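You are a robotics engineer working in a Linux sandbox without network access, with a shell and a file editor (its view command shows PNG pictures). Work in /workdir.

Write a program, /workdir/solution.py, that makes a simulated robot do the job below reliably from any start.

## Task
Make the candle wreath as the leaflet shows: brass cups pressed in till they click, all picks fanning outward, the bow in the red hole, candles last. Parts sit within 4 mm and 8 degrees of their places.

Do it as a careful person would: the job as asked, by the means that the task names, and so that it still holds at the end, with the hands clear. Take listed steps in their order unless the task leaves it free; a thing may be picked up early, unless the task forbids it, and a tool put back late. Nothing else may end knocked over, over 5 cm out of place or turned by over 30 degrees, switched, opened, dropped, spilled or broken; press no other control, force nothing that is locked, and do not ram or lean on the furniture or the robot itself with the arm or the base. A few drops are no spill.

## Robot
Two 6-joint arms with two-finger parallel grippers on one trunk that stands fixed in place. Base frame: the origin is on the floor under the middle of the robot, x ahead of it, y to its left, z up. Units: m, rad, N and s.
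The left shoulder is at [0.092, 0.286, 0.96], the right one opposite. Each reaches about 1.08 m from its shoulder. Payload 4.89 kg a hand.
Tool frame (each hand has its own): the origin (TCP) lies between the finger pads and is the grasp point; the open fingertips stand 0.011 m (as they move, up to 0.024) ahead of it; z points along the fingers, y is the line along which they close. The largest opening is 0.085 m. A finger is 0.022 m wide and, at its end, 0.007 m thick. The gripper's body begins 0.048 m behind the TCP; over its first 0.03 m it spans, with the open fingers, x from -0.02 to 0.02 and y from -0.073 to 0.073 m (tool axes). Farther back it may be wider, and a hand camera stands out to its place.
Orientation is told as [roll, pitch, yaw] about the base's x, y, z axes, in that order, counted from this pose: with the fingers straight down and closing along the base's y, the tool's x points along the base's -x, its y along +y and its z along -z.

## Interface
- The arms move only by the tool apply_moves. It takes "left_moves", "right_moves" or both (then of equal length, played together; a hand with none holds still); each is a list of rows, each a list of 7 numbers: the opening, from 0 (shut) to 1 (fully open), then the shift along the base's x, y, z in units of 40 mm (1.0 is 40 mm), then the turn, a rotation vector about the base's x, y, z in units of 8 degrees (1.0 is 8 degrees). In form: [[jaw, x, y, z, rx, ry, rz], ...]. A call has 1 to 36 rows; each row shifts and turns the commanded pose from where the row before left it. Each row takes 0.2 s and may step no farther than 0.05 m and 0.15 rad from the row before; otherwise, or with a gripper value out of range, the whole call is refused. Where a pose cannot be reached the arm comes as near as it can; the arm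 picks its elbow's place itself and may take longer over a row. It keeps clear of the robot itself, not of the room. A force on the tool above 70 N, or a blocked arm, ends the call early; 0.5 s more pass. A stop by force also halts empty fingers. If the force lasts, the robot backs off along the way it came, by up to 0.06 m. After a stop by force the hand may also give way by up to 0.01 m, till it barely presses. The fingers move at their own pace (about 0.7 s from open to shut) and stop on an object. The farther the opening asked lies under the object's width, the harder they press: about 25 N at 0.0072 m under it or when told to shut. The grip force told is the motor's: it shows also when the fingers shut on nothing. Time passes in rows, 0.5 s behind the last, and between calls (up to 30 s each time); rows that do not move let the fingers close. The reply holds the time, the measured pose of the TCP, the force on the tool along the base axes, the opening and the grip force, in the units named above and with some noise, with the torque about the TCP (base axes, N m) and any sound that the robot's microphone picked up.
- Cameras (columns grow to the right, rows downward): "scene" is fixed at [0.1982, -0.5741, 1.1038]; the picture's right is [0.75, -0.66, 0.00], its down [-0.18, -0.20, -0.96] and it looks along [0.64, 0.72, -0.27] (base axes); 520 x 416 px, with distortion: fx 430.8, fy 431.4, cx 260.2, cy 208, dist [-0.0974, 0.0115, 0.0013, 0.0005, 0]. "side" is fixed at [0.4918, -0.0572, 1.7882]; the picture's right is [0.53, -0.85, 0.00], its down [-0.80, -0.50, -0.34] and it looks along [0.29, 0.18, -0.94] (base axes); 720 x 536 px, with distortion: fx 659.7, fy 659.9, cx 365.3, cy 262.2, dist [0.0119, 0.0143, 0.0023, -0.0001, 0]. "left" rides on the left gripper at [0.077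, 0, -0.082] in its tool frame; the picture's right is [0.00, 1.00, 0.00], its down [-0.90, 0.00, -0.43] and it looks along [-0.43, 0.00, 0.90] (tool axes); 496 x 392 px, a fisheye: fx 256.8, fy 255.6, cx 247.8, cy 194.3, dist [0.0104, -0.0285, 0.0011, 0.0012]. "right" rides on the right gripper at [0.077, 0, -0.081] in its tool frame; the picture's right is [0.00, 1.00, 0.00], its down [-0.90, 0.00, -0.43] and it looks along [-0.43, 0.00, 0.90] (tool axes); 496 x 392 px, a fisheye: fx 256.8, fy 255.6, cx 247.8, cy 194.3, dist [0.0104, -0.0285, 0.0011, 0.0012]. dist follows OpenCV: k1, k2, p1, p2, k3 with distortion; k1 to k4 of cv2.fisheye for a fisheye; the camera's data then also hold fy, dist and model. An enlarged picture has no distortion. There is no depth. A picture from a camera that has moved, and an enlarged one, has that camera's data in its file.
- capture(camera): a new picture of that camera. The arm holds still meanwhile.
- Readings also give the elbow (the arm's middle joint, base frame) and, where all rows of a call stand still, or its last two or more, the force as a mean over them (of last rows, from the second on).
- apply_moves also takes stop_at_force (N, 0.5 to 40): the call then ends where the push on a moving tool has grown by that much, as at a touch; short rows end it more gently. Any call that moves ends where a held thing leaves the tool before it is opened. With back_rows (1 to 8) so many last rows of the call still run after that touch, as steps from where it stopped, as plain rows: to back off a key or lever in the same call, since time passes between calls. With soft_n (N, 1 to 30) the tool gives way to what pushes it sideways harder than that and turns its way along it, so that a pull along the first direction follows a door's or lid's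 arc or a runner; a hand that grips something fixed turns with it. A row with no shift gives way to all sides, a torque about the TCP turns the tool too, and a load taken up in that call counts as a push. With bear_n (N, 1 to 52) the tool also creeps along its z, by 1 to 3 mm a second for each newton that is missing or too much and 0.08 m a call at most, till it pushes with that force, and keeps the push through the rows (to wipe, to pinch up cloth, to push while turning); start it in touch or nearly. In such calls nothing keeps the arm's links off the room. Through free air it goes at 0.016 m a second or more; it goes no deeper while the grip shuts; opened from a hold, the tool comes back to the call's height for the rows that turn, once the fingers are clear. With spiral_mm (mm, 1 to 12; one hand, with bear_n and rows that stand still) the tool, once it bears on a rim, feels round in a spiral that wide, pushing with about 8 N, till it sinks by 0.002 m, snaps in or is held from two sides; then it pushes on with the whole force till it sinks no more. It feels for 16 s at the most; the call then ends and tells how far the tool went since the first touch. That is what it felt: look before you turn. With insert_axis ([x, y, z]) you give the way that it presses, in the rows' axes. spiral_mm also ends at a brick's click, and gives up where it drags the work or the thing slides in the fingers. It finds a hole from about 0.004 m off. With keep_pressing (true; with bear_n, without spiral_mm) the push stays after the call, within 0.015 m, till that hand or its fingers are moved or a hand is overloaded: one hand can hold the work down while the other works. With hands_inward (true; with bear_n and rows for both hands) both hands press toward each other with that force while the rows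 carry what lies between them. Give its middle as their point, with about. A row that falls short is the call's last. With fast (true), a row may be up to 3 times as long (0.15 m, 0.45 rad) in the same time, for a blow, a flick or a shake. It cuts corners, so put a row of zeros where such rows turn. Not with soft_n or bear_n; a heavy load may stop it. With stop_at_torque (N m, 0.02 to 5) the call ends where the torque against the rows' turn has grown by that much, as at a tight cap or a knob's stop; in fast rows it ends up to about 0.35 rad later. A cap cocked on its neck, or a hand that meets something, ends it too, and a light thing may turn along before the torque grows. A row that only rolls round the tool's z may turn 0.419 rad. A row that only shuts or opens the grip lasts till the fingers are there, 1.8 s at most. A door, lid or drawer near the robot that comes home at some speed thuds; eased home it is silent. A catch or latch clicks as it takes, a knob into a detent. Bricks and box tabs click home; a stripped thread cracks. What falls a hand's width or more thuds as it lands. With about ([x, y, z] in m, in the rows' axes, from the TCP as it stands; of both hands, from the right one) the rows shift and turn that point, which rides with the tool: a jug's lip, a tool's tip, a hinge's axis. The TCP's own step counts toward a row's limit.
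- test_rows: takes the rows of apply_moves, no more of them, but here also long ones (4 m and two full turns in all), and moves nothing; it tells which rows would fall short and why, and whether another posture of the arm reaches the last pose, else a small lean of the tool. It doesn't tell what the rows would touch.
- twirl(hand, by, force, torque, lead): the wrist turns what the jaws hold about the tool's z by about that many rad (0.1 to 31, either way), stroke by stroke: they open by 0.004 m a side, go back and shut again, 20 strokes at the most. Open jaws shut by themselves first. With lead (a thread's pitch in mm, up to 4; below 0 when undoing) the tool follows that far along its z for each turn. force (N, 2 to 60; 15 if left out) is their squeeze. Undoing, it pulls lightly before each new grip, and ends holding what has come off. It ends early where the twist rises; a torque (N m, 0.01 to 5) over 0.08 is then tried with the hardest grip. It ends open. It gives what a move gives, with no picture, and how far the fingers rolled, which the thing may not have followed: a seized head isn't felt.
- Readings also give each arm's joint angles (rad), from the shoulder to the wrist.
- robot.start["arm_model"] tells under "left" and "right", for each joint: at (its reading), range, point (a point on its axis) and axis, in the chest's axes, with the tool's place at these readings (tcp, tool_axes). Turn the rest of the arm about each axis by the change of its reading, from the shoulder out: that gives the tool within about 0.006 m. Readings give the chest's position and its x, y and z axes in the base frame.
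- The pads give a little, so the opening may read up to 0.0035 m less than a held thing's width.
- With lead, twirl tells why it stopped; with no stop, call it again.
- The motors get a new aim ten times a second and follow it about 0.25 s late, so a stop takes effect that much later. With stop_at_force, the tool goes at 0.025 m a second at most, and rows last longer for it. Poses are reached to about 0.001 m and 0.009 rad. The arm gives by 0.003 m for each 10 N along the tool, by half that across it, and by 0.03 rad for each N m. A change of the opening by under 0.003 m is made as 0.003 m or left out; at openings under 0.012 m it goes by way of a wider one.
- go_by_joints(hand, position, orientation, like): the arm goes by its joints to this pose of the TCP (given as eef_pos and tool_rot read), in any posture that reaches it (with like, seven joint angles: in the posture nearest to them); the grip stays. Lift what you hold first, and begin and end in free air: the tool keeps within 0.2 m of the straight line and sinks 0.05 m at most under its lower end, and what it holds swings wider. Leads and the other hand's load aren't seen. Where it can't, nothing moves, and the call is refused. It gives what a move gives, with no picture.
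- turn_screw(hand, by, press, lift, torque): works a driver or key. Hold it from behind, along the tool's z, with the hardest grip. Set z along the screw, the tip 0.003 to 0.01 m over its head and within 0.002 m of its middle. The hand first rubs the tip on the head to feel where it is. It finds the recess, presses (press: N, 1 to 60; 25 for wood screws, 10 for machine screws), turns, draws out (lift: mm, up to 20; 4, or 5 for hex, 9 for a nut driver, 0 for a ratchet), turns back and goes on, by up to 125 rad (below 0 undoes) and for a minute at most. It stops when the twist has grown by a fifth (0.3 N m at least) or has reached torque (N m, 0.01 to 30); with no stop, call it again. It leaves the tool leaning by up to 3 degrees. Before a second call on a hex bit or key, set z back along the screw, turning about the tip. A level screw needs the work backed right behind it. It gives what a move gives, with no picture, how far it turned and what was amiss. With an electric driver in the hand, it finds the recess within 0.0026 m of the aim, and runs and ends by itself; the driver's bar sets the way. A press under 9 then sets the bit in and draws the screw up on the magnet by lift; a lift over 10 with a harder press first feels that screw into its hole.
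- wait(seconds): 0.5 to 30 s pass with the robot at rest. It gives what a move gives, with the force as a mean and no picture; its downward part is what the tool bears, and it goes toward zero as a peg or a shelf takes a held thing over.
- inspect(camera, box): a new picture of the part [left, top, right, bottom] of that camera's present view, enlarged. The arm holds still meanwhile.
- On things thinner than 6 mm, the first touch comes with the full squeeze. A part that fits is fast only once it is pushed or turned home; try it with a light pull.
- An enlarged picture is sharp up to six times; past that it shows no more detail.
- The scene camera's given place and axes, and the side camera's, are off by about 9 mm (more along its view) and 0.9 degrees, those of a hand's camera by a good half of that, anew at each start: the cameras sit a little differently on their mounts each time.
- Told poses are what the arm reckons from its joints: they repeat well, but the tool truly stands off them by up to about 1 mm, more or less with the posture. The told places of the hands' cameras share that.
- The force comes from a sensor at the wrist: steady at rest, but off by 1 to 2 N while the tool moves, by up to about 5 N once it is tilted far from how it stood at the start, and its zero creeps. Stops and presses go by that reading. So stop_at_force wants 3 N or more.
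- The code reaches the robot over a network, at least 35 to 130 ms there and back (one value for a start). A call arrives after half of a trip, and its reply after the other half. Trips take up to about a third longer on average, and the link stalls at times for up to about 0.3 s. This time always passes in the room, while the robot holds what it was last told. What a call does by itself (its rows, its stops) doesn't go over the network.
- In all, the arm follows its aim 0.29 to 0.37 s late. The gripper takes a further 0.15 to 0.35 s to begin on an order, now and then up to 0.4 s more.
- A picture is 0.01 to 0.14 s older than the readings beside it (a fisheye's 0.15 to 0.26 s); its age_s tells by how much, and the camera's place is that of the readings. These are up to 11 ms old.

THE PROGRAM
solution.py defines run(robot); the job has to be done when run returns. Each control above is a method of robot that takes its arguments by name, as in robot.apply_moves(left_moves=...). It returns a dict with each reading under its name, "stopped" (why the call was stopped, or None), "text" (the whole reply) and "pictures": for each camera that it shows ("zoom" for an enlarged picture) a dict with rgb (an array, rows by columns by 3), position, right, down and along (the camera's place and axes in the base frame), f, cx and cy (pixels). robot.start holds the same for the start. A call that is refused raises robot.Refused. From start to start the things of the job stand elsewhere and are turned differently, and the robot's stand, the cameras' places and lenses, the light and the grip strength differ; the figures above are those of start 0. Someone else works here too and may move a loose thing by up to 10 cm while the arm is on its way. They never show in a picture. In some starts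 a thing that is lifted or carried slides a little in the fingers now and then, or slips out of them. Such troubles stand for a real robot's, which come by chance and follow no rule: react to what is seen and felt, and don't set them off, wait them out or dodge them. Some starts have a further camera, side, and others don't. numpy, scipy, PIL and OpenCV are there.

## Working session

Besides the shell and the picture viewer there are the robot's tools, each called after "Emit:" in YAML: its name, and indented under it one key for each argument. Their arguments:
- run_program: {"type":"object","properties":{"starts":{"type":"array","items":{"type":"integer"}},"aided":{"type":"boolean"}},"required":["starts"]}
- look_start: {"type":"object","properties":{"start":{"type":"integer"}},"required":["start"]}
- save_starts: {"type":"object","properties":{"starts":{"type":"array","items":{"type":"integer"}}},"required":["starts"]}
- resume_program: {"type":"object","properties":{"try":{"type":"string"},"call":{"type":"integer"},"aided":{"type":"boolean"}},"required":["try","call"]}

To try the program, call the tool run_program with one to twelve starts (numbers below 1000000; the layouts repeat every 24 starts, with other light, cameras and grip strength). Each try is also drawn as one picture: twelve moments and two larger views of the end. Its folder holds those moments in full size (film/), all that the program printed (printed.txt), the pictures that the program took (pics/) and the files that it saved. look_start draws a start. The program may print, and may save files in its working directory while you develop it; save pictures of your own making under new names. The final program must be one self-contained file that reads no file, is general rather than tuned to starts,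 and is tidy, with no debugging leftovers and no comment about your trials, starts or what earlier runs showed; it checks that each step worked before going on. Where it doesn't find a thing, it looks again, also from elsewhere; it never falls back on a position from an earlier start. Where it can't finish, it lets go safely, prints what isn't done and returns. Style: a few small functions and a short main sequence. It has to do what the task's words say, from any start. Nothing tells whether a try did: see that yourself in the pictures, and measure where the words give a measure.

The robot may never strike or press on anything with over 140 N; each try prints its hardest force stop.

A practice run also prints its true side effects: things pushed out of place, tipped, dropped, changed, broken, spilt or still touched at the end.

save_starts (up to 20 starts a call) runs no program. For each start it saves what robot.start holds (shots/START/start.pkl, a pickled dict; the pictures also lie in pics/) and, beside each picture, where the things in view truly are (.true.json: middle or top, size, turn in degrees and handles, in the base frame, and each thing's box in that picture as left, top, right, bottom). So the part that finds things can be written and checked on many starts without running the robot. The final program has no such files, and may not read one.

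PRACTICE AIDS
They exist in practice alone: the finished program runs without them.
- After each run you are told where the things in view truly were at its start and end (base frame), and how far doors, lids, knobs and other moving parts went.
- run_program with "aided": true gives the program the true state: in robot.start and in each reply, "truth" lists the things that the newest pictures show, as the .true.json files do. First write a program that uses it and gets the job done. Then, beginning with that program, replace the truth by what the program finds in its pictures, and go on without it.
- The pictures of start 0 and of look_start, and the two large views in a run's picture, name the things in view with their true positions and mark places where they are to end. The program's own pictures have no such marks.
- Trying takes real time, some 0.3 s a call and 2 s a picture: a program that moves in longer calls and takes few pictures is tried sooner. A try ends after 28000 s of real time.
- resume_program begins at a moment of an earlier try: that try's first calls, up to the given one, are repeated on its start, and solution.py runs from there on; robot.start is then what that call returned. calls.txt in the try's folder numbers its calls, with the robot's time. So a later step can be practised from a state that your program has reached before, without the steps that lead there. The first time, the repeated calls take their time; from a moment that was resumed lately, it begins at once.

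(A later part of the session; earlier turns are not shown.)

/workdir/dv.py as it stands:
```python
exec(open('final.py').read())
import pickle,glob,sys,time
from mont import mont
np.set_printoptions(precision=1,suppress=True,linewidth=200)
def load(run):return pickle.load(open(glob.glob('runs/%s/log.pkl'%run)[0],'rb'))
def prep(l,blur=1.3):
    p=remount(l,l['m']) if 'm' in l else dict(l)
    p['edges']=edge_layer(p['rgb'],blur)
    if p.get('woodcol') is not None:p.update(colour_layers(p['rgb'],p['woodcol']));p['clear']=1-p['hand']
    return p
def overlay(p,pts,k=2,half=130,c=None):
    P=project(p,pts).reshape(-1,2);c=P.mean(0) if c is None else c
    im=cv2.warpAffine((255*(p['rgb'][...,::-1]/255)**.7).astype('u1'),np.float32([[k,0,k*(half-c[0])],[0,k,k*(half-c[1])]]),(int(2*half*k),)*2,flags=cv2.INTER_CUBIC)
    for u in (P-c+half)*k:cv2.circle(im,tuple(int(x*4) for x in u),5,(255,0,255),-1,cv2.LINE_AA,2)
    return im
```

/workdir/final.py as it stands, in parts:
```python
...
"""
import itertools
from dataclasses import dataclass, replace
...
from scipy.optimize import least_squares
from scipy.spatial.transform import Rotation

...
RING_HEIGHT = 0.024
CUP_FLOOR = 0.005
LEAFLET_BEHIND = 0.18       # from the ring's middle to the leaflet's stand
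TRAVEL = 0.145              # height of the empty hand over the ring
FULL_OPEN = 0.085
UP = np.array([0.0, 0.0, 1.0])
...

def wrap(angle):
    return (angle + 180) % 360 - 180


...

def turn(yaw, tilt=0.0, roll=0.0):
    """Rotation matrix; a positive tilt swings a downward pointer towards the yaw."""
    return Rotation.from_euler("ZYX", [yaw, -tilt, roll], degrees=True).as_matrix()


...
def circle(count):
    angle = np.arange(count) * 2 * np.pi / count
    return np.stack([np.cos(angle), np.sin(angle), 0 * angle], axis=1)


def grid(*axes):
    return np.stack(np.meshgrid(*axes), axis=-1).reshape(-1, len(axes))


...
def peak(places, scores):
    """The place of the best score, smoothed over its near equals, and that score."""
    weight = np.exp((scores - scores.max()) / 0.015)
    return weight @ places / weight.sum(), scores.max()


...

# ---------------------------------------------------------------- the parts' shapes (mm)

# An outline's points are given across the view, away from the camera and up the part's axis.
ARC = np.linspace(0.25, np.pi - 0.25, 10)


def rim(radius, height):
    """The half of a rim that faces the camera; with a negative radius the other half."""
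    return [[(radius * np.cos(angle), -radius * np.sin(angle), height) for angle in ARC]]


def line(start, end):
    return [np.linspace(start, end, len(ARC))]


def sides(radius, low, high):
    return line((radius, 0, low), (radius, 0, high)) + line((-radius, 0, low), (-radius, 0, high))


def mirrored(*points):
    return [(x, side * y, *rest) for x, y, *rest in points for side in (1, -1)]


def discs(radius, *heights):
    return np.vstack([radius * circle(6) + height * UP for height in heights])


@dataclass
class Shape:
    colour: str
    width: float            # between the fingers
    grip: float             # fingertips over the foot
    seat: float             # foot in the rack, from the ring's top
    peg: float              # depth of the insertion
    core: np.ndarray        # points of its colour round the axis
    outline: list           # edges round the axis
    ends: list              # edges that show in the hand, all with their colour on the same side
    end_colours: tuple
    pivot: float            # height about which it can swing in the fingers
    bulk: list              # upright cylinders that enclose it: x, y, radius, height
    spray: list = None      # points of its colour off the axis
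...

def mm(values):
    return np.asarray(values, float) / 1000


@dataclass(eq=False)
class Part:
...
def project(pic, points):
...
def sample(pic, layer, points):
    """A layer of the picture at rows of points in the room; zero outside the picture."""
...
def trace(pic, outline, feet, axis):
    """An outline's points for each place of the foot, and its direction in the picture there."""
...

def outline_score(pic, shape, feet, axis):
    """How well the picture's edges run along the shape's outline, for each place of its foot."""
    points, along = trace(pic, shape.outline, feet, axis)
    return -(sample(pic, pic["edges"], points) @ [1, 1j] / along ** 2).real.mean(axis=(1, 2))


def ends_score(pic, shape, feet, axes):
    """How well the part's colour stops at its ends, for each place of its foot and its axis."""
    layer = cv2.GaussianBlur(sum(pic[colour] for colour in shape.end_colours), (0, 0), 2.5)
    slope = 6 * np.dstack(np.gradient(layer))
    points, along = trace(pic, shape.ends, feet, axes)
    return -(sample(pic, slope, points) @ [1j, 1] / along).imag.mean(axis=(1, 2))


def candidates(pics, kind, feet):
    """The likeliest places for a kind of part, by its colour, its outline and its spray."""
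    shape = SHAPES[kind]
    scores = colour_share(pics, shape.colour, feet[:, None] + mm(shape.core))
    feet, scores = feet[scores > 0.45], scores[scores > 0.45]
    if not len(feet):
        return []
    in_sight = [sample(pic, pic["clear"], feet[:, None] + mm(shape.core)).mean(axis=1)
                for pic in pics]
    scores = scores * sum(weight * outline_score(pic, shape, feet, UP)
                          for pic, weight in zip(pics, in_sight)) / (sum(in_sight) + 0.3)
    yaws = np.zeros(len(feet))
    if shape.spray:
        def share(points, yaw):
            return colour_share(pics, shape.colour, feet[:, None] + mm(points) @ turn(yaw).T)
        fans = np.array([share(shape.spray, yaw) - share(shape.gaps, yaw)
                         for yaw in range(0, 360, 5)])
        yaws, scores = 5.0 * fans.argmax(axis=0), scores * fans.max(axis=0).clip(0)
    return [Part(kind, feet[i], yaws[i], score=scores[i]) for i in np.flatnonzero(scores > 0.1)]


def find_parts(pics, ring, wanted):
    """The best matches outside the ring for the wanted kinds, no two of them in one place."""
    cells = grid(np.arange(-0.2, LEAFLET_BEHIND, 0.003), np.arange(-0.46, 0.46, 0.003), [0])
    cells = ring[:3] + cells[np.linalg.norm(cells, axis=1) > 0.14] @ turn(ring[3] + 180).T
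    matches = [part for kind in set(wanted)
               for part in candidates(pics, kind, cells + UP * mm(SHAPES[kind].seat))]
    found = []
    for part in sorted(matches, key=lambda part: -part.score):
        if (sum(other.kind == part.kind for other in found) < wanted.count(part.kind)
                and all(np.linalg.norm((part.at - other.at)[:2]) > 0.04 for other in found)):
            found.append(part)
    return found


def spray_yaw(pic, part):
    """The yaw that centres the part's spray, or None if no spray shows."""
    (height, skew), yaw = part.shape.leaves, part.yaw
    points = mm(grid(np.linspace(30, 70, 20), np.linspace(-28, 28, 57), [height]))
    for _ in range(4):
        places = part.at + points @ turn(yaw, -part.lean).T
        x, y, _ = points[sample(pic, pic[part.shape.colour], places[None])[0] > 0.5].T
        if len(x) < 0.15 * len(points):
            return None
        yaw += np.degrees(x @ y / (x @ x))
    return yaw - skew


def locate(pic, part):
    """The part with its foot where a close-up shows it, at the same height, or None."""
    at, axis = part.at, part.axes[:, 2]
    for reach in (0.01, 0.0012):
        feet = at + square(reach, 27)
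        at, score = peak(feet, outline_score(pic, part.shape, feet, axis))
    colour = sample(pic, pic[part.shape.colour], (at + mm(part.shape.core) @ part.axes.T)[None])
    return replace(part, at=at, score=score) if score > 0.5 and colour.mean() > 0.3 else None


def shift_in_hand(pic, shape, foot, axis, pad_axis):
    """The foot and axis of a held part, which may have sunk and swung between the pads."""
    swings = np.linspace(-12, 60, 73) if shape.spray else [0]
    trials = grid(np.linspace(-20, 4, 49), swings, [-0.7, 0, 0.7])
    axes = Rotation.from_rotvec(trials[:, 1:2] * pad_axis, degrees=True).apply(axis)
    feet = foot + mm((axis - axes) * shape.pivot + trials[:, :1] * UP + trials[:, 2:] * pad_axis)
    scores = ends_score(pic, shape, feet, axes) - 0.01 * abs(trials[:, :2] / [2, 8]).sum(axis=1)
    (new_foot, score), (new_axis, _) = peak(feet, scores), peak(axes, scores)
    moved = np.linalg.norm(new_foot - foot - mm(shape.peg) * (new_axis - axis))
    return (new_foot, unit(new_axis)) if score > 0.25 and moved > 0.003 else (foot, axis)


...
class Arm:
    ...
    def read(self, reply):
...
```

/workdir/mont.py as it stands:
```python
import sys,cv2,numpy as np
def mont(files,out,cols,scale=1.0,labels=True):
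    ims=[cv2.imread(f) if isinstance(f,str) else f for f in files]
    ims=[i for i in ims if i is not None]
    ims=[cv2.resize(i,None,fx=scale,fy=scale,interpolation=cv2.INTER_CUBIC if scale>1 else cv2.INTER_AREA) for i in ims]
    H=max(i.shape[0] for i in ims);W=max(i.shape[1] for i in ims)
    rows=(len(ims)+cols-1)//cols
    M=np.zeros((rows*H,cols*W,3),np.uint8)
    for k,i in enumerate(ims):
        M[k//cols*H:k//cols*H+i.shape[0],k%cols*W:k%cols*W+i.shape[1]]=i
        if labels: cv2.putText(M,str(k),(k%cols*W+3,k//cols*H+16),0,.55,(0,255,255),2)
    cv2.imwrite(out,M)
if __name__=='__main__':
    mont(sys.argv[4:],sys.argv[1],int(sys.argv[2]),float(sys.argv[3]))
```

View /workdir/start0/pics/000_scene.png

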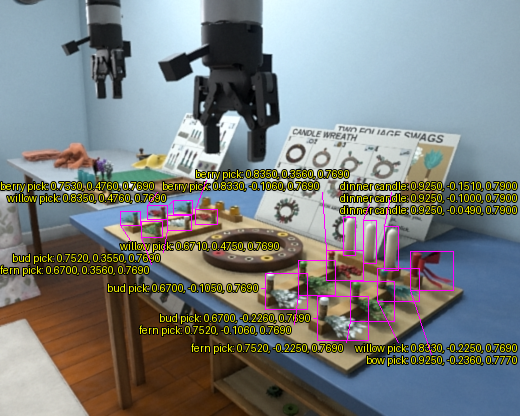

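```bash
cd /workdir && mkdir -p old && cp -r src old/src_015 && cp final.py old/final_015.py && python3 - <<'EOF'
s=open('src/a_head.py').read()
a=s.index("# ---------------------------------------------------------------- the parts' shapes")
head=s[:a].replace("from scipy.spatial.transform","from scipy.spatial.distance import cdist\nfrom scipy.spatial.transform")
head=head.replace("TRAVEL = 0.145              # height of the empty hand over the ring","TRAVEL = 0.12               # height over the ring at which the empty hand clears all parts")
head=head.replace("CUP_FLOOR = 0.005","RACK_TOP = -0.006           # heights from the ring's top\nCUP_FLOOR = 0.005")
head=head.replace('''def wrap(angle):''','''def mm(values):
    return np.asarray(values, float) / 1000


def wrap(angle):''')
head=head.replace('''def turn(yaw, tilt=0.0, roll=0.0):
    """Rotation matrix; a positive tilt swings a downward pointer towards the yaw."""
    return Rotation.from_euler("ZYX", [yaw, -tilt, roll], degrees=True).as_matrix()
''','''@functools.lru_cache(maxsize=4096)
def turn(yaw, tilt=0.0, roll=0.0):
    """Rotation matrix; a positive tilt swings a downward pointer towards the yaw."""
    return Rotation.from_euler("ZYX", [yaw, -tilt, roll], degrees=True).as_matrix()


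def angles_of(axes):
    """The yaw, tilt and roll of a rotation matrix."""
    return np.degrees([np.arctan2(axes[1, 0], axes[0, 0]), np.arcsin(axes[2, 0].clip(-1, 1)),
                       np.arctan2(axes[2, 1], axes[2, 2])])
''').replace("import itertools","import functools\nimport itertools")
new='''# ---------------------------------------------------------------- the parts' shapes (mm)

# An outline's points are given across the view, away from the camera and up the part's axis.
ARC = np.linspace(0.25, np.pi - 0.25, 10)


def rim(radius, height):
    """The half of a rim that faces the camera; with a negative radius the other half."""
    return [[(radius * np.cos(angle), -radius * np.sin(angle), height) for angle in ARC]]


def dome(radius, height):
    return [[(radius * np.cos(angle), 0.4 * radius * np.sin(angle),
              height + 0.92 * radius * np.sin(angle)) for angle in ARC]]


def sides(radius, low, high):
    return [np.linspace((x, 0, low), (x, 0, high), len(ARC)) for x in (radius, -radius)]


def mirrored(*points):
    return [(x, side * y, *rest) for x, y, *rest in points for side in (1, -1)]


def discs(radius, *heights):
    return np.vstack([radius * circle(6) + height * UP for height in heights])


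def beads(radius, *heights):
    return [(0, 0, height, radius) for height in heights]


@dataclass
class Shape:
    colour: str
    width: float            # between the fingers
    grips: tuple            # fingertips over the foot; all but the first for a fallen part only
    pivot: float            # height about which it can swing in the fingers
    rests: tuple            # slants at which it can be set down on the board
    bulk: list              # balls that enclose it: x, y, z, radius
    core: np.ndarray        # points of its colour round the axis
    outline: list           # edges round the axis
    ends: list              # edges that show in the hand, all with their colour on the same side
    end_colours: tuple
    peg: float = 14         # length under the foot
    socket: float = 0       # depth of the foot in its hole
    base: list = None       # further edges that show when it has fallen
    spray: list = None      # points of its colour off the axis
    gaps: list = None       # points beside the spray
    leaves: tuple = None    # the spray's height, and the degrees its middle lies off the yaw


FOLIAGE = ("collar", "green", "teal")
PICK = Shape(
    "", width=14, grips=(18, 13), pivot=31, rests=(15, 60),
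    bulk=beads(7.2, 3, 12, 21, 30) + beads(4, -10) + [(16, 0, 6, 7), (62, 0, 11, 10)]
    + mirrored((28, 3, 8, 10), (42, 8, 11, 10), (56, 13, 11, 10)),
    core=discs(4, 31),
    outline=rim(8.2, 0) + rim(6, 4.5) + sides(6.2, 5, 22) + rim(6, 27.3) + rim(5.8, 34)
    + rim(-6.2, 34.3),
    ends=rim(2.3, -12.8) + rim(8.2, 0.3) + [rim(6, 3)[0][::-1]], end_colours=FOLIAGE,
    base=sides(3.5, -11, -3),
    spray=mirrored((22, 3, 6), (32, 8, 6), (42, 3, 6), (42, 10, 6), (52, 3, 6), (52, 14, 6),
                   (60, 3, 6)),
    gaps=mirrored((-14, 4, 31), (-9, 11, 31), (0, 14, 31), (18, 22, 6), (35, 27, 6), (55, 31, 6),
                  (82, 10, 6)))
SHAPES = {
    "willow": replace(PICK, colour="teal", leaves=(10.5, -1.4)),
    "bud": replace(PICK, colour="white", leaves=(7.5, 0.3)),
    "fern": replace(PICK, colour="green", leaves=(7.5, -0.5)),
    "berry": replace(PICK, colour="red", leaves=(11, 0.9)),
    "bow": Shape(
        "red", width=17, grips=(19, -6), pivot=33, rests=(15, 60),
        bulk=beads(8.5, 7, 22, 36.5) + beads(4, -10) + [(16, 0, 34, 6)]
        + mirrored((22, 14, 42, 6), (32, 26, 46, 8), (24, 20, 32, 8), (28, 7, 16, 7),
                   (42, 12, 7, 8), (60, 20, 4, 8)),
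        core=discs(4, 20, 40),
        outline=rim(8.3, 0) + sides(7, 5, 20) + sides(8.5, 29, 42) + rim(-7.8, 44.6),
        ends=rim(2.3, -12.8), end_colours=FOLIAGE, base=sides(3.5, -11, -3),
        spray=mirrored((30, 8, 14), (42, 12, 9), (52, 15, 6), (60, 18, 4), (18, 14, 38)),
        gaps=mirrored((-18, 5, 38), (-16, 12, 20), (52, 1, 6), (62, 3, 4), (60, 31, 4),
                      (78, 20, 4)),
        leaves=(6, 0)),
    "cup": Shape(
        "brass", width=28, grips=(5,), pivot=14, rests=(45, 90),
        bulk=beads(14, 8) + beads(4, -10), core=discs(10, 20),
        outline=rim(16.2, 2) + sides(14, 5, 20) + rim(-14, 21.5) + rim(-10.8, 20.6)
        + rim(12.2, 21.6),
        ends=rim(16.2, 2) + rim(-14, 21.5), end_colours=("brass",),
        base=sides(3.5, -11, -3) + rim(16.2, 0)),
    "candle": Shape(
        "white", width=21, grips=(50,), pivot=62, rests=(0, 90), peg=0, socket=17,
        bulk=beads(10.5, 10.5, 25, 40, 55, 70, 85), core=discs(6, 70, 85),
        outline=rim(13, 17) + sides(10.5, 22, 50) + sides(10.5, 52, 80) + rim(-8.6, 91.5),
        ends=rim(10.5, 0), end_colours=("white", "wood"),
        base=rim(10.5, 0) + rim(-10.5, 0) + sides(10.5, 2, 22) + dome(10.5, 82)
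        + sides(0.7, 94, 98)),
}


@dataclass(eq=False)
class Part:
    kind: str
    at: np.ndarray
    yaw: float = 0.0
    hole: int = None        # the ring's hole that it stands in
    lie: np.ndarray = None  # its axes, if it stands in neither a rack nor the ring
    score: float = 0.0

    @property
    def shape(self):
        return SHAPES[self.kind]

    @property
    def loose(self):
        return self.lie is not None

    @property
    def axes(self):
        """The spray's weight tips a pick in its hole, and the ring's holes have more play."""
        lean = 0.0 if self.shape.spray is None else 2.5 if self.hole is None else 7.5
        return self.lie if self.loose else turn(self.yaw, -lean)

    def point(self, offsets):
        return self.at + mm(offsets) @ self.axes.T

    @property
    def balls(self):
        bulk = np.array(self.shape.bulk)
        return np.c_[self.point(bulk[:, :3]), mm(bulk[:, 3])]


def balls_of(parts):
    return np.vstack([np.zeros((0, 4))] + [part.balls for part in parts])


'''
open('src/a_head.py','w').write(head+new)

s=open('src/b_vision.py').read()
s=s.replace("def outline_score(pic, shape, feet, axis):\n    \"\"\"How well the picture's edges run along the shape's outline, for each place of its foot.\"\"\"\n    points, along = trace(pic, shape.outline, feet, axis)","def outline_score(pic, outline, feet, axis):\n    \"\"\"How well the picture's edges run along an outline, for each place of the foot.\"\"\"\n    points, along = trace(pic, outline, feet, axis)")
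s=s.replace("weight * outline_score(pic, shape, feet, UP)","weight * outline_score(pic, shape.outline, feet, UP)").replace("outline_score(pic, part.shape, feet, axis)","outline_score(pic, part.shape.outline, feet, axis)")
s=s.replace("candidates(pics, kind, cells + UP * mm(SHAPES[kind].seat))]","candidates(pics, kind, cells + UP * (RACK_TOP - mm(SHAPES[kind].socket)))]")
s=s.replace("        places = part.at + points @ turn(yaw, -part.lean).T\n","        places = replace(part, yaw=yaw).point(points)\n").replace("points = mm(grid(np.linspace(30, 70, 20), np.linspace(-28, 28, 57), [height]))","points = grid(np.linspace(30, 70, 20), np.linspace(-28, 28, 57), [height])")
a=s.index("def shift_in_hand")
s=s[:a]+'''def shift_in_hand(pic, shape, foot, axes, pad_axis):
    """The foot and axes of a held part, which may have sunk or, by its bead, swung in the pads."""
    swings = np.linspace(-12, 60, 73) if shape.bulk is PICK.bulk else [0]
    trials = grid(np.linspace(-20, 4, 49), swings, [-0.7, 0, 0.7])

    def moved(trials):
        swung = Rotation.from_rotvec(trials[:, 1:2] * pad_axis, degrees=True).as_matrix() @ axes
        return foot + mm((axes - swung)[..., 2] * shape.pivot + trials[:, :1] * UP
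                         + trials[:, 2:] * pad_axis), swung

    feet, swung = moved(trials)
    scores = ends_score(pic, shape, feet, swung[..., 2])
    best, score = peak(trials, scores - 0.01 * abs(trials[:, :2] / [2, 8]).sum(axis=1))
    (new_foot,), (new_axes,) = moved(best[None])
    tip_shift = np.linalg.norm(new_foot - foot - mm(shape.peg) * (new_axes - axes)[:, 2])
    return (new_foot, new_axes) if score > 0.25 and tip_shift > 0.003 else (foot, axes)


# ---------------------------------------------------------------- a fallen part

def colour_hulls(pics, colour, cells, ring, others):
    """For each cell, how far all views agree that it has the colour, and that or the foliage's.
    Views that have other parts in line with it, or the room behind it, do not count."""
    total, balls = 0, balls_of(others)
    for pic in pics:
        free = pic["clear"].copy()
        sizes = pic["f"] * (balls[:, 3] + 0.003) / cdist(balls[:, :3], [pic["position"]])[:, 0]
        for pixel, size in zip(project(pic, balls[:, :3]).clip(-999, 9999), sizes):
            cv2.circle(free, [int(value) for value in pixel], int(size), 0.0, -1)
        shares = np.dstack([pic[colour], sum(pic[shade] for shade in {colour, *FOLIAGE})])
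        layers = np.dstack([np.log(shares / 0.15 + 1), np.ones_like(free)]) * free[..., None]
        rays = cells - pic["position"]
        behind = cells[..., 0] + rays[..., 0] / rays[..., 2] * (ring[2] - cells[..., 2])
        total += sample(pic, layers, cells) * (abs(behind - ring[0]) < 0.21)[..., None]
    return 0.15 * np.expm1(total[..., :2] / (total[..., 2:] + 0.5))


def climb(score, places, turns, rng):
    """The best pose that many starting poses lead to by ever smaller random steps."""
    for spread in np.geomspace(1, 0.05, 22):
        steps = spread * rng.normal(size=(20 * len(places), 6))
        steps[::20] = 0
        places = places.repeat(20, axis=0) + 0.003 * steps[:, :3]
        turns = Rotation.from_rotvec(0.2 * steps[:, 3:]).as_matrix() @ turns.repeat(20, axis=0)
        scores = score(places, turns).reshape(-1, 20)
        best = 20 * np.arange(len(scores)) + scores.argmax(axis=1)
        best = best[np.argsort(-scores.max(axis=1))[:int(0.8 * len(best)) + 1]]
        places, turns = places[best], turns[best]
    return places[0], turns[0], scores.max()


def find_loose(pics, kind, around, reach, ring, others):
    """The best match for a part that may lie in any way near a point, or None."""
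    shape, rng = SHAPES[kind], np.random.default_rng(0)
    corner = np.r_[around[:2] - reach, ring[2] - 0.036]
    size = (np.array([2 * reach, 2 * reach, 0.15]) / 0.002).astype(int)
    cells = corner + 0.002 * np.moveaxis(np.indices(size), 0, -1)
    hulls = colour_hulls(pics, shape.colour, cells, ring, others)
    middle, balls = mm(shape.core.mean(axis=0)), np.array(shape.bulk)
    shell = (balls[:, None, :3] + (balls[:, None, 3:] + 6) * [*np.eye(3), *-np.eye(3)])
    shell = shell[(cdist(shell.reshape(-1, 3), balls[:, :3]) - balls[:, 3] > 5.5)
                  .all(axis=1).reshape(-1, 6)]

    def colours(places, turns):
        def share(points, hull):
            points = places[:, None] + (mm(points) - middle) @ turns.transpose(0, 2, 1)
            index = ((points - corner) / 0.002 + 0.5).astype(int).clip(0, size - 1)
            return hulls[(*index.T, hull)].mean(axis=0)
        return (np.sqrt(share(shape.core, 0) * share(balls[:, :3], 1))
                * (1 - 2 * share(shell, 0)).clip(0))

    def colours_and_edges(places, turns):
        sight = [sample(pic, pic["clear"], places[None])[0] for pic in pics]
        edges = sum(weight * outline_score(pic, shape.outline + shape.base, places - turns @ middle,
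                                           turns[..., 2]) for pic, weight in zip(pics, sight))
        return np.sqrt(colours(places, turns)) * (edges / (sum(sight) + 0.5) + 0.1)

    cells = cells[hulls[..., 0] > 0.4]
    if not len(cells):
        return None
    places, turns = rng.choice(cells, 200000), Rotation.random(200000, rng).as_matrix()
    best = np.argsort(-colours(places, turns))[:400]
    place, axes, score = climb(colours_and_edges, places[best], turns[best], rng)
    return Part(kind, place - axes @ middle, angles_of(axes)[0], lie=axes, score=score)


'''
open('src/b_vision.py','w').write(s)
EOF
cat src/a_head.py src/b_vision.py > final.py
cat > t33.py <<'EOF'
from dv import *
C=pickle.load(open(sys.argv[2] if len(sys.argv)>2 else 'drops.pkl','rb'));ims=[]
R=pickle.load(open('found.pkl','rb'))
sel=eval(sys.argv[1]) if len(sys.argv)>1 else range(len(C))
for i in sel:
    c=C[i];pics=[prep(l,.9) for l in c['pics']];t0=time.time();k=c['kind']
    others=[Part(p['kind'],p['at'],p['yaw'],0 if p['in_ring'] else None) for p in c['parts']]
    others+=[Part(C[d]['kind'],R[d][0],lie=R[d][1]) for d in range(i) if C[d]['run']==c['run'] and d in R]
    r=find_loose(pics,k,c['point'],0.16,pics[0]['ringpose'],others)
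    if r is None:print(i,k,'none');continue
    f,A=r.at,r.axes;t=c['truth'];cen=f+A@mm({'bow':(30,0,20.5),'candle':(0,0,49),'cup':(0,0,5)}.get(k,(32,0,12.5)));tl=np.degrees(np.arccos(A[2,2]))
    e=np.linalg.norm(cen-t['centre'])*1e3 if t else 0
    print(i,k[:3],'%.2f'%r.score,'t%.0f'%tl if not t else 't%+.0f y%+.0f e%.0f'%(tl-t['tilt'],wrap(r.yaw-t['yaw'])*(k!='candle'),e),end=' | ',flush=True)
print(time.time()-t0)
EOF
python3 t33.py
```

```text
0 cup 0.46 t45 | 1 cup 0.34 t6 | 2 bud 0.26 t+0 y-120 e55 | 3 fer 0.34 t+1 y+3 e2 | 4 ber 0.40 t-0 y-0 e2 | 5 ber 0.42 t-30 y+4 e83 | 6 bow 0.34 t-1 y-0 e3 | 7 can 0.19 t-80 y-0 e192 | 8 can 0.18 t-22 y-0 e27 | 9 cup 0.41 t48 | 10 cup 0.36 t131 | 11 wil 0.32 t-10 y+1 e2 | 12 wil 0.32 t+1 y+4 e3 | 13 fer 0.29 t+1 y-25 e15 | 14 fer 0.30 t+2 y-3 e1 | 15 ber 0.39 t+1 y-1 e1 | 16 bow 0.36 t-1 y-86 e41 | 17 can 0.30 t+1 y+0 e4 | 18 wil 0.36 t+1 y+1 e3 | 19 bud 0.37 t+1 y+98 e48 | 20 bud 0.31 t-0 y+138 e60 | 21 bow 0.32 t-9 y-4 e2 | 22 can 0.27 t+2 y+0 e3 | 23 can 0.29 t+77 y-0 e123 | 24 can 0.33 t+1 y+0 e3 | 25 cup 0.42 t46 | 26 cup 0.29 t166 | 27 wil 0.39 t+1 y-2 e1 | 28 wil 0.31 t+5 y-1 e4 | 29 wil 0.35 t+0 y+5 e4 | 30 fer 0.29 t-5 y+2 e3 | 31 fer 0.30 t+1 y+26 e15 | 32 ber 0.24 t-24 y+157 e239 | 33 ber 0.39 t+1 y+0 e4 | 34 ber 0.38 t+1 y+2 e3 | 35 bow 0.23 t-30 y-60 e58 | 36 can 0.17 t+61 y-0 e134 | 37 can 0.33 t-5 y-0 e6 | 38 can 0.31 t-2 y+0 e5 | 4.0466461181640625
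```

```bash
cd /workdir && python3 - <<'EOF'
s=open('src/b_vision.py').read()
s=s.replace('''        turns = Rotation.from_rotvec(0.2 * steps[:, 3:]).as_matrix() @ turns.repeat(20, axis=0)
''','''        steps[1::10] = rng.uniform(-15, 15, (len(steps) // 10, 1)) * np.eye(6)[5]
        turns = turns.repeat(20, axis=0) @ Rotation.from_rotvec(0.2 * steps[:, 3:]).as_matrix()
''').replace('''        places = places.repeat(20, axis=0) + 0.003 * steps[:, :3]
        steps[1::10] = rng.uniform(-15, 15, (len(steps) // 10, 1)) * np.eye(6)[5]
''','''        steps[1::10] = rng.uniform(-15, 15, (len(steps) // 10, 1)) * np.eye(6)[5]
        places = places.repeat(20, axis=0) + 0.003 * steps[:, :3]
''')
s=s.replace('''(np.sqrt(share(shape.core, 0) * share(balls[:, :3], 1))
                * (1 - 2 * share(shell, 0)).clip(0))''','''(np.sqrt(share(shape.core, 0) * share(body, 1))
                * (1 - 2 * share(shell, 0)).clip(0) * (1 + 0.1 * turns[:, 2, 2]))''')
s=s.replace('''    def colours(places, turns):''','''    body = np.vstack([balls[:, :3], *(shape.spray or [])])

    def colours(places, turns):''').replace("    shell = shell[(cdist(shell.reshape(-1, 3), balls[:, :3]) - balls[:, 3] > 5.5)\n                  .all(axis=1).reshape(-1, 6)]\n\n","    shell = shell[(cdist(shell.reshape(-1, 3), balls[:, :3]) - balls[:, 3] > 5.5)\n                  .all(axis=1).reshape(-1, 6)]\n")
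s=s.replace("return np.sqrt(colours(places, turns)) * (edges / (sum(sight) + 0.5) + 0.1)","return np.sqrt(colours(places, turns)) * (edges / (sum(sight) + 0.5)).clip(0)")
open('src/b_vision.py','w').write(s)
EOF
cat src/a_head.py src/b_vision.py > final.py
cat > t33.py <<'EOF'
import os;os.environ['OMP_NUM_THREADS']=os.environ['OPENBLAS_NUM_THREADS']='1'
from dv import *
from multiprocessing import Pool
C=pickle.load(open('drops.pkl','rb'));R=pickle.load(open('found.pkl','rb'));cv2.setNumThreads(1)
def one(i):
    c=C[i];pics=[prep(l,.9) for l in c['pics']];k=c['kind']
    others=[Part(p['kind'],p['at'],p['yaw'],0 if p['in_ring'] else None) for p in c['parts']]
    others+=[Part(C[d]['kind'],R[d][0],lie=R[d][1]) for d in range(i) if C[d]['run']==c['run'] and d in R]
    r=find_loose(pics,k,c['point'],0.16,pics[0]['ringpose'],others)
    if r is None:return '%d none'%i
    f,A=r.at,r.axes;t=c['truth'];cen=f+A@mm({'bow':(30,0,20.5),'candle':(0,0,49),'cup':(0,0,5)}.get(k,(32,0,12.5)));tl=np.degrees(np.arccos(A[2,2]))
    e=np.linalg.norm(cen-t['centre'])*1e3 if t else 0
    return '%d %s %.2f '%(i,k[:3],r.score)+('t%.0f'%tl if not t else 't%+.0f y%+.0f e%.0f'%(tl-t['tilt'],wrap(r.yaw-t['yaw'])*(k!='candle'),e))
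print(' | '.join(Pool(2).map(one,eval(sys.argv[1]) if len(sys.argv)>1 else [i for i in range(len(C)) if i not in(5,7,23,36)],1)))
EOF
python3 t33.py
```

```text
0 cup 0.40 t45 | 1 cup 0.30 t7 | 2 bud 0.21 t+1 y-28 e15 | 3 fer 0.30 t+1 y-2 e1 | 4 ber 0.33 t-0 y+0 e2 | 6 bow 0.28 t+0 y-1 e3 | 8 can 0.13 t-67 y+0 e147 | 9 cup 0.35 t48 | 10 cup 0.28 t130 | 11 wil 0.25 t-10 y+1 e3 | 12 wil 0.27 t+1 y+3 e3 | 13 fer 0.24 t+1 y+7 e3 | 14 fer 0.24 t+1 y-7 e3 | 15 ber 0.34 t-0 y+3 e2 | 16 bow 0.30 t-1 y-0 e1 | 17 can 0.25 t+0 y+0 e5 | 18 wil 0.31 t+0 y+1 e2 | 19 bud 0.31 t+1 y+99 e48 | 20 bud 0.24 t-1 y+138 e60 | 21 bow 0.26 t-6 y-0 e5 | 22 can 0.23 t+2 y+0 e4 | 24 can 0.29 t+0 y-0 e3 | 25 cup 0.38 t46 | 26 cup 0.26 t9 | 27 wil 0.35 t+0 y-2 e1 | 28 wil 0.27 t+5 y-3 e4 | 29 wil 0.30 t-1 y+2 e3 | 30 fer 0.22 t-5 y-2 e4 | 31 fer 0.24 t+0 y-2 e2 | 32 ber 0.16 t-128 y-175 e250 | 33 ber 0.34 t+1 y+2 e5 | 34 ber 0.33 t+1 y+4 e4 | 35 bow 0.17 t-45 y-92 e33 | 37 can 0.27 t-3 y+0 e7 | 38 can 0.26 t-2 y-0 e5
```

```bash
cd /workdir && python3 - <<'EOF'
s=open('src/b_vision.py').read()
s=s.replace("(balls[:, None, 3:] + 6)","(balls[:, None, 3:] + 9)").replace("- balls[:, 3] > 5.5)","- balls[:, 3] > 8.5)")
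s=s.replace("body = np.vstack([balls[:, :3], *(shape.spray or [])])","body = [*shape.spray, (0, 0, -10), (0, 0, -4), (0, 0, 1)] if shape.spray else balls[:, :3]")
s=s.replace("(1 - 2 * share(shell, 0))","(1 - 1.5 * share(shell, 0))")
open('src/b_vision.py','w').write(s)
EOF
cat src/a_head.py src/b_vision.py > final.py; python3 t33.py
```

```text
0 cup 0.44 t43 | 1 cup 0.42 t7 | 2 bud 0.25 t+0 y+8 e4 | 3 fer 0.33 t+2 y-5 e1 | 4 ber 0.35 t-1 y+5 e3 | 6 bow 0.33 t-1 y+0 e3 | 8 can 0.26 t-41 y+0 e8 | 9 cup 0.41 t48 | 10 cup 0.35 t13 | 11 wil 0.25 t+1 y-1 e5 | 12 wil 0.29 t+1 y+2 e3 | 13 fer 0.28 t+1 y-3 e4 | 14 fer 0.27 t+1 y-6 e3 | 15 ber 0.36 t-1 y+4 e2 | 16 bow 0.37 t-1 y+1 e1 | 17 can 0.28 t+1 y+0 e5 | 18 wil 0.34 t+0 y-1 e1 | 19 bud 0.33 t+1 y-2 e2 | 20 bud 0.28 t-1 y+5 e4 | 21 bow 0.28 t-11 y-2 e2 | 22 can 0.26 t+3 y+0 e4 | 24 can 0.31 t+1 y-0 e3 | 25 cup 0.46 t46 | 26 cup 0.38 t9 | 27 wil 0.38 t+1 y-1 e1 | 28 wil 0.30 t+5 y-10 e5 | 29 wil 0.33 t-1 y+0 e3 | 30 fer 0.23 t-5 y-0 e3 | 31 fer 0.28 t+1 y-6 e3 | 32 ber 0.21 t-128 y+167 e242 | 33 ber 0.35 t+1 y+5 e6 | 34 ber 0.34 t+0 y+5 e4 | 35 bow 0.20 t-44 y-72 e36 | 37 can 0.32 t-3 y+0 e7 | 38 can 0.33 t-5 y-0 e6
```

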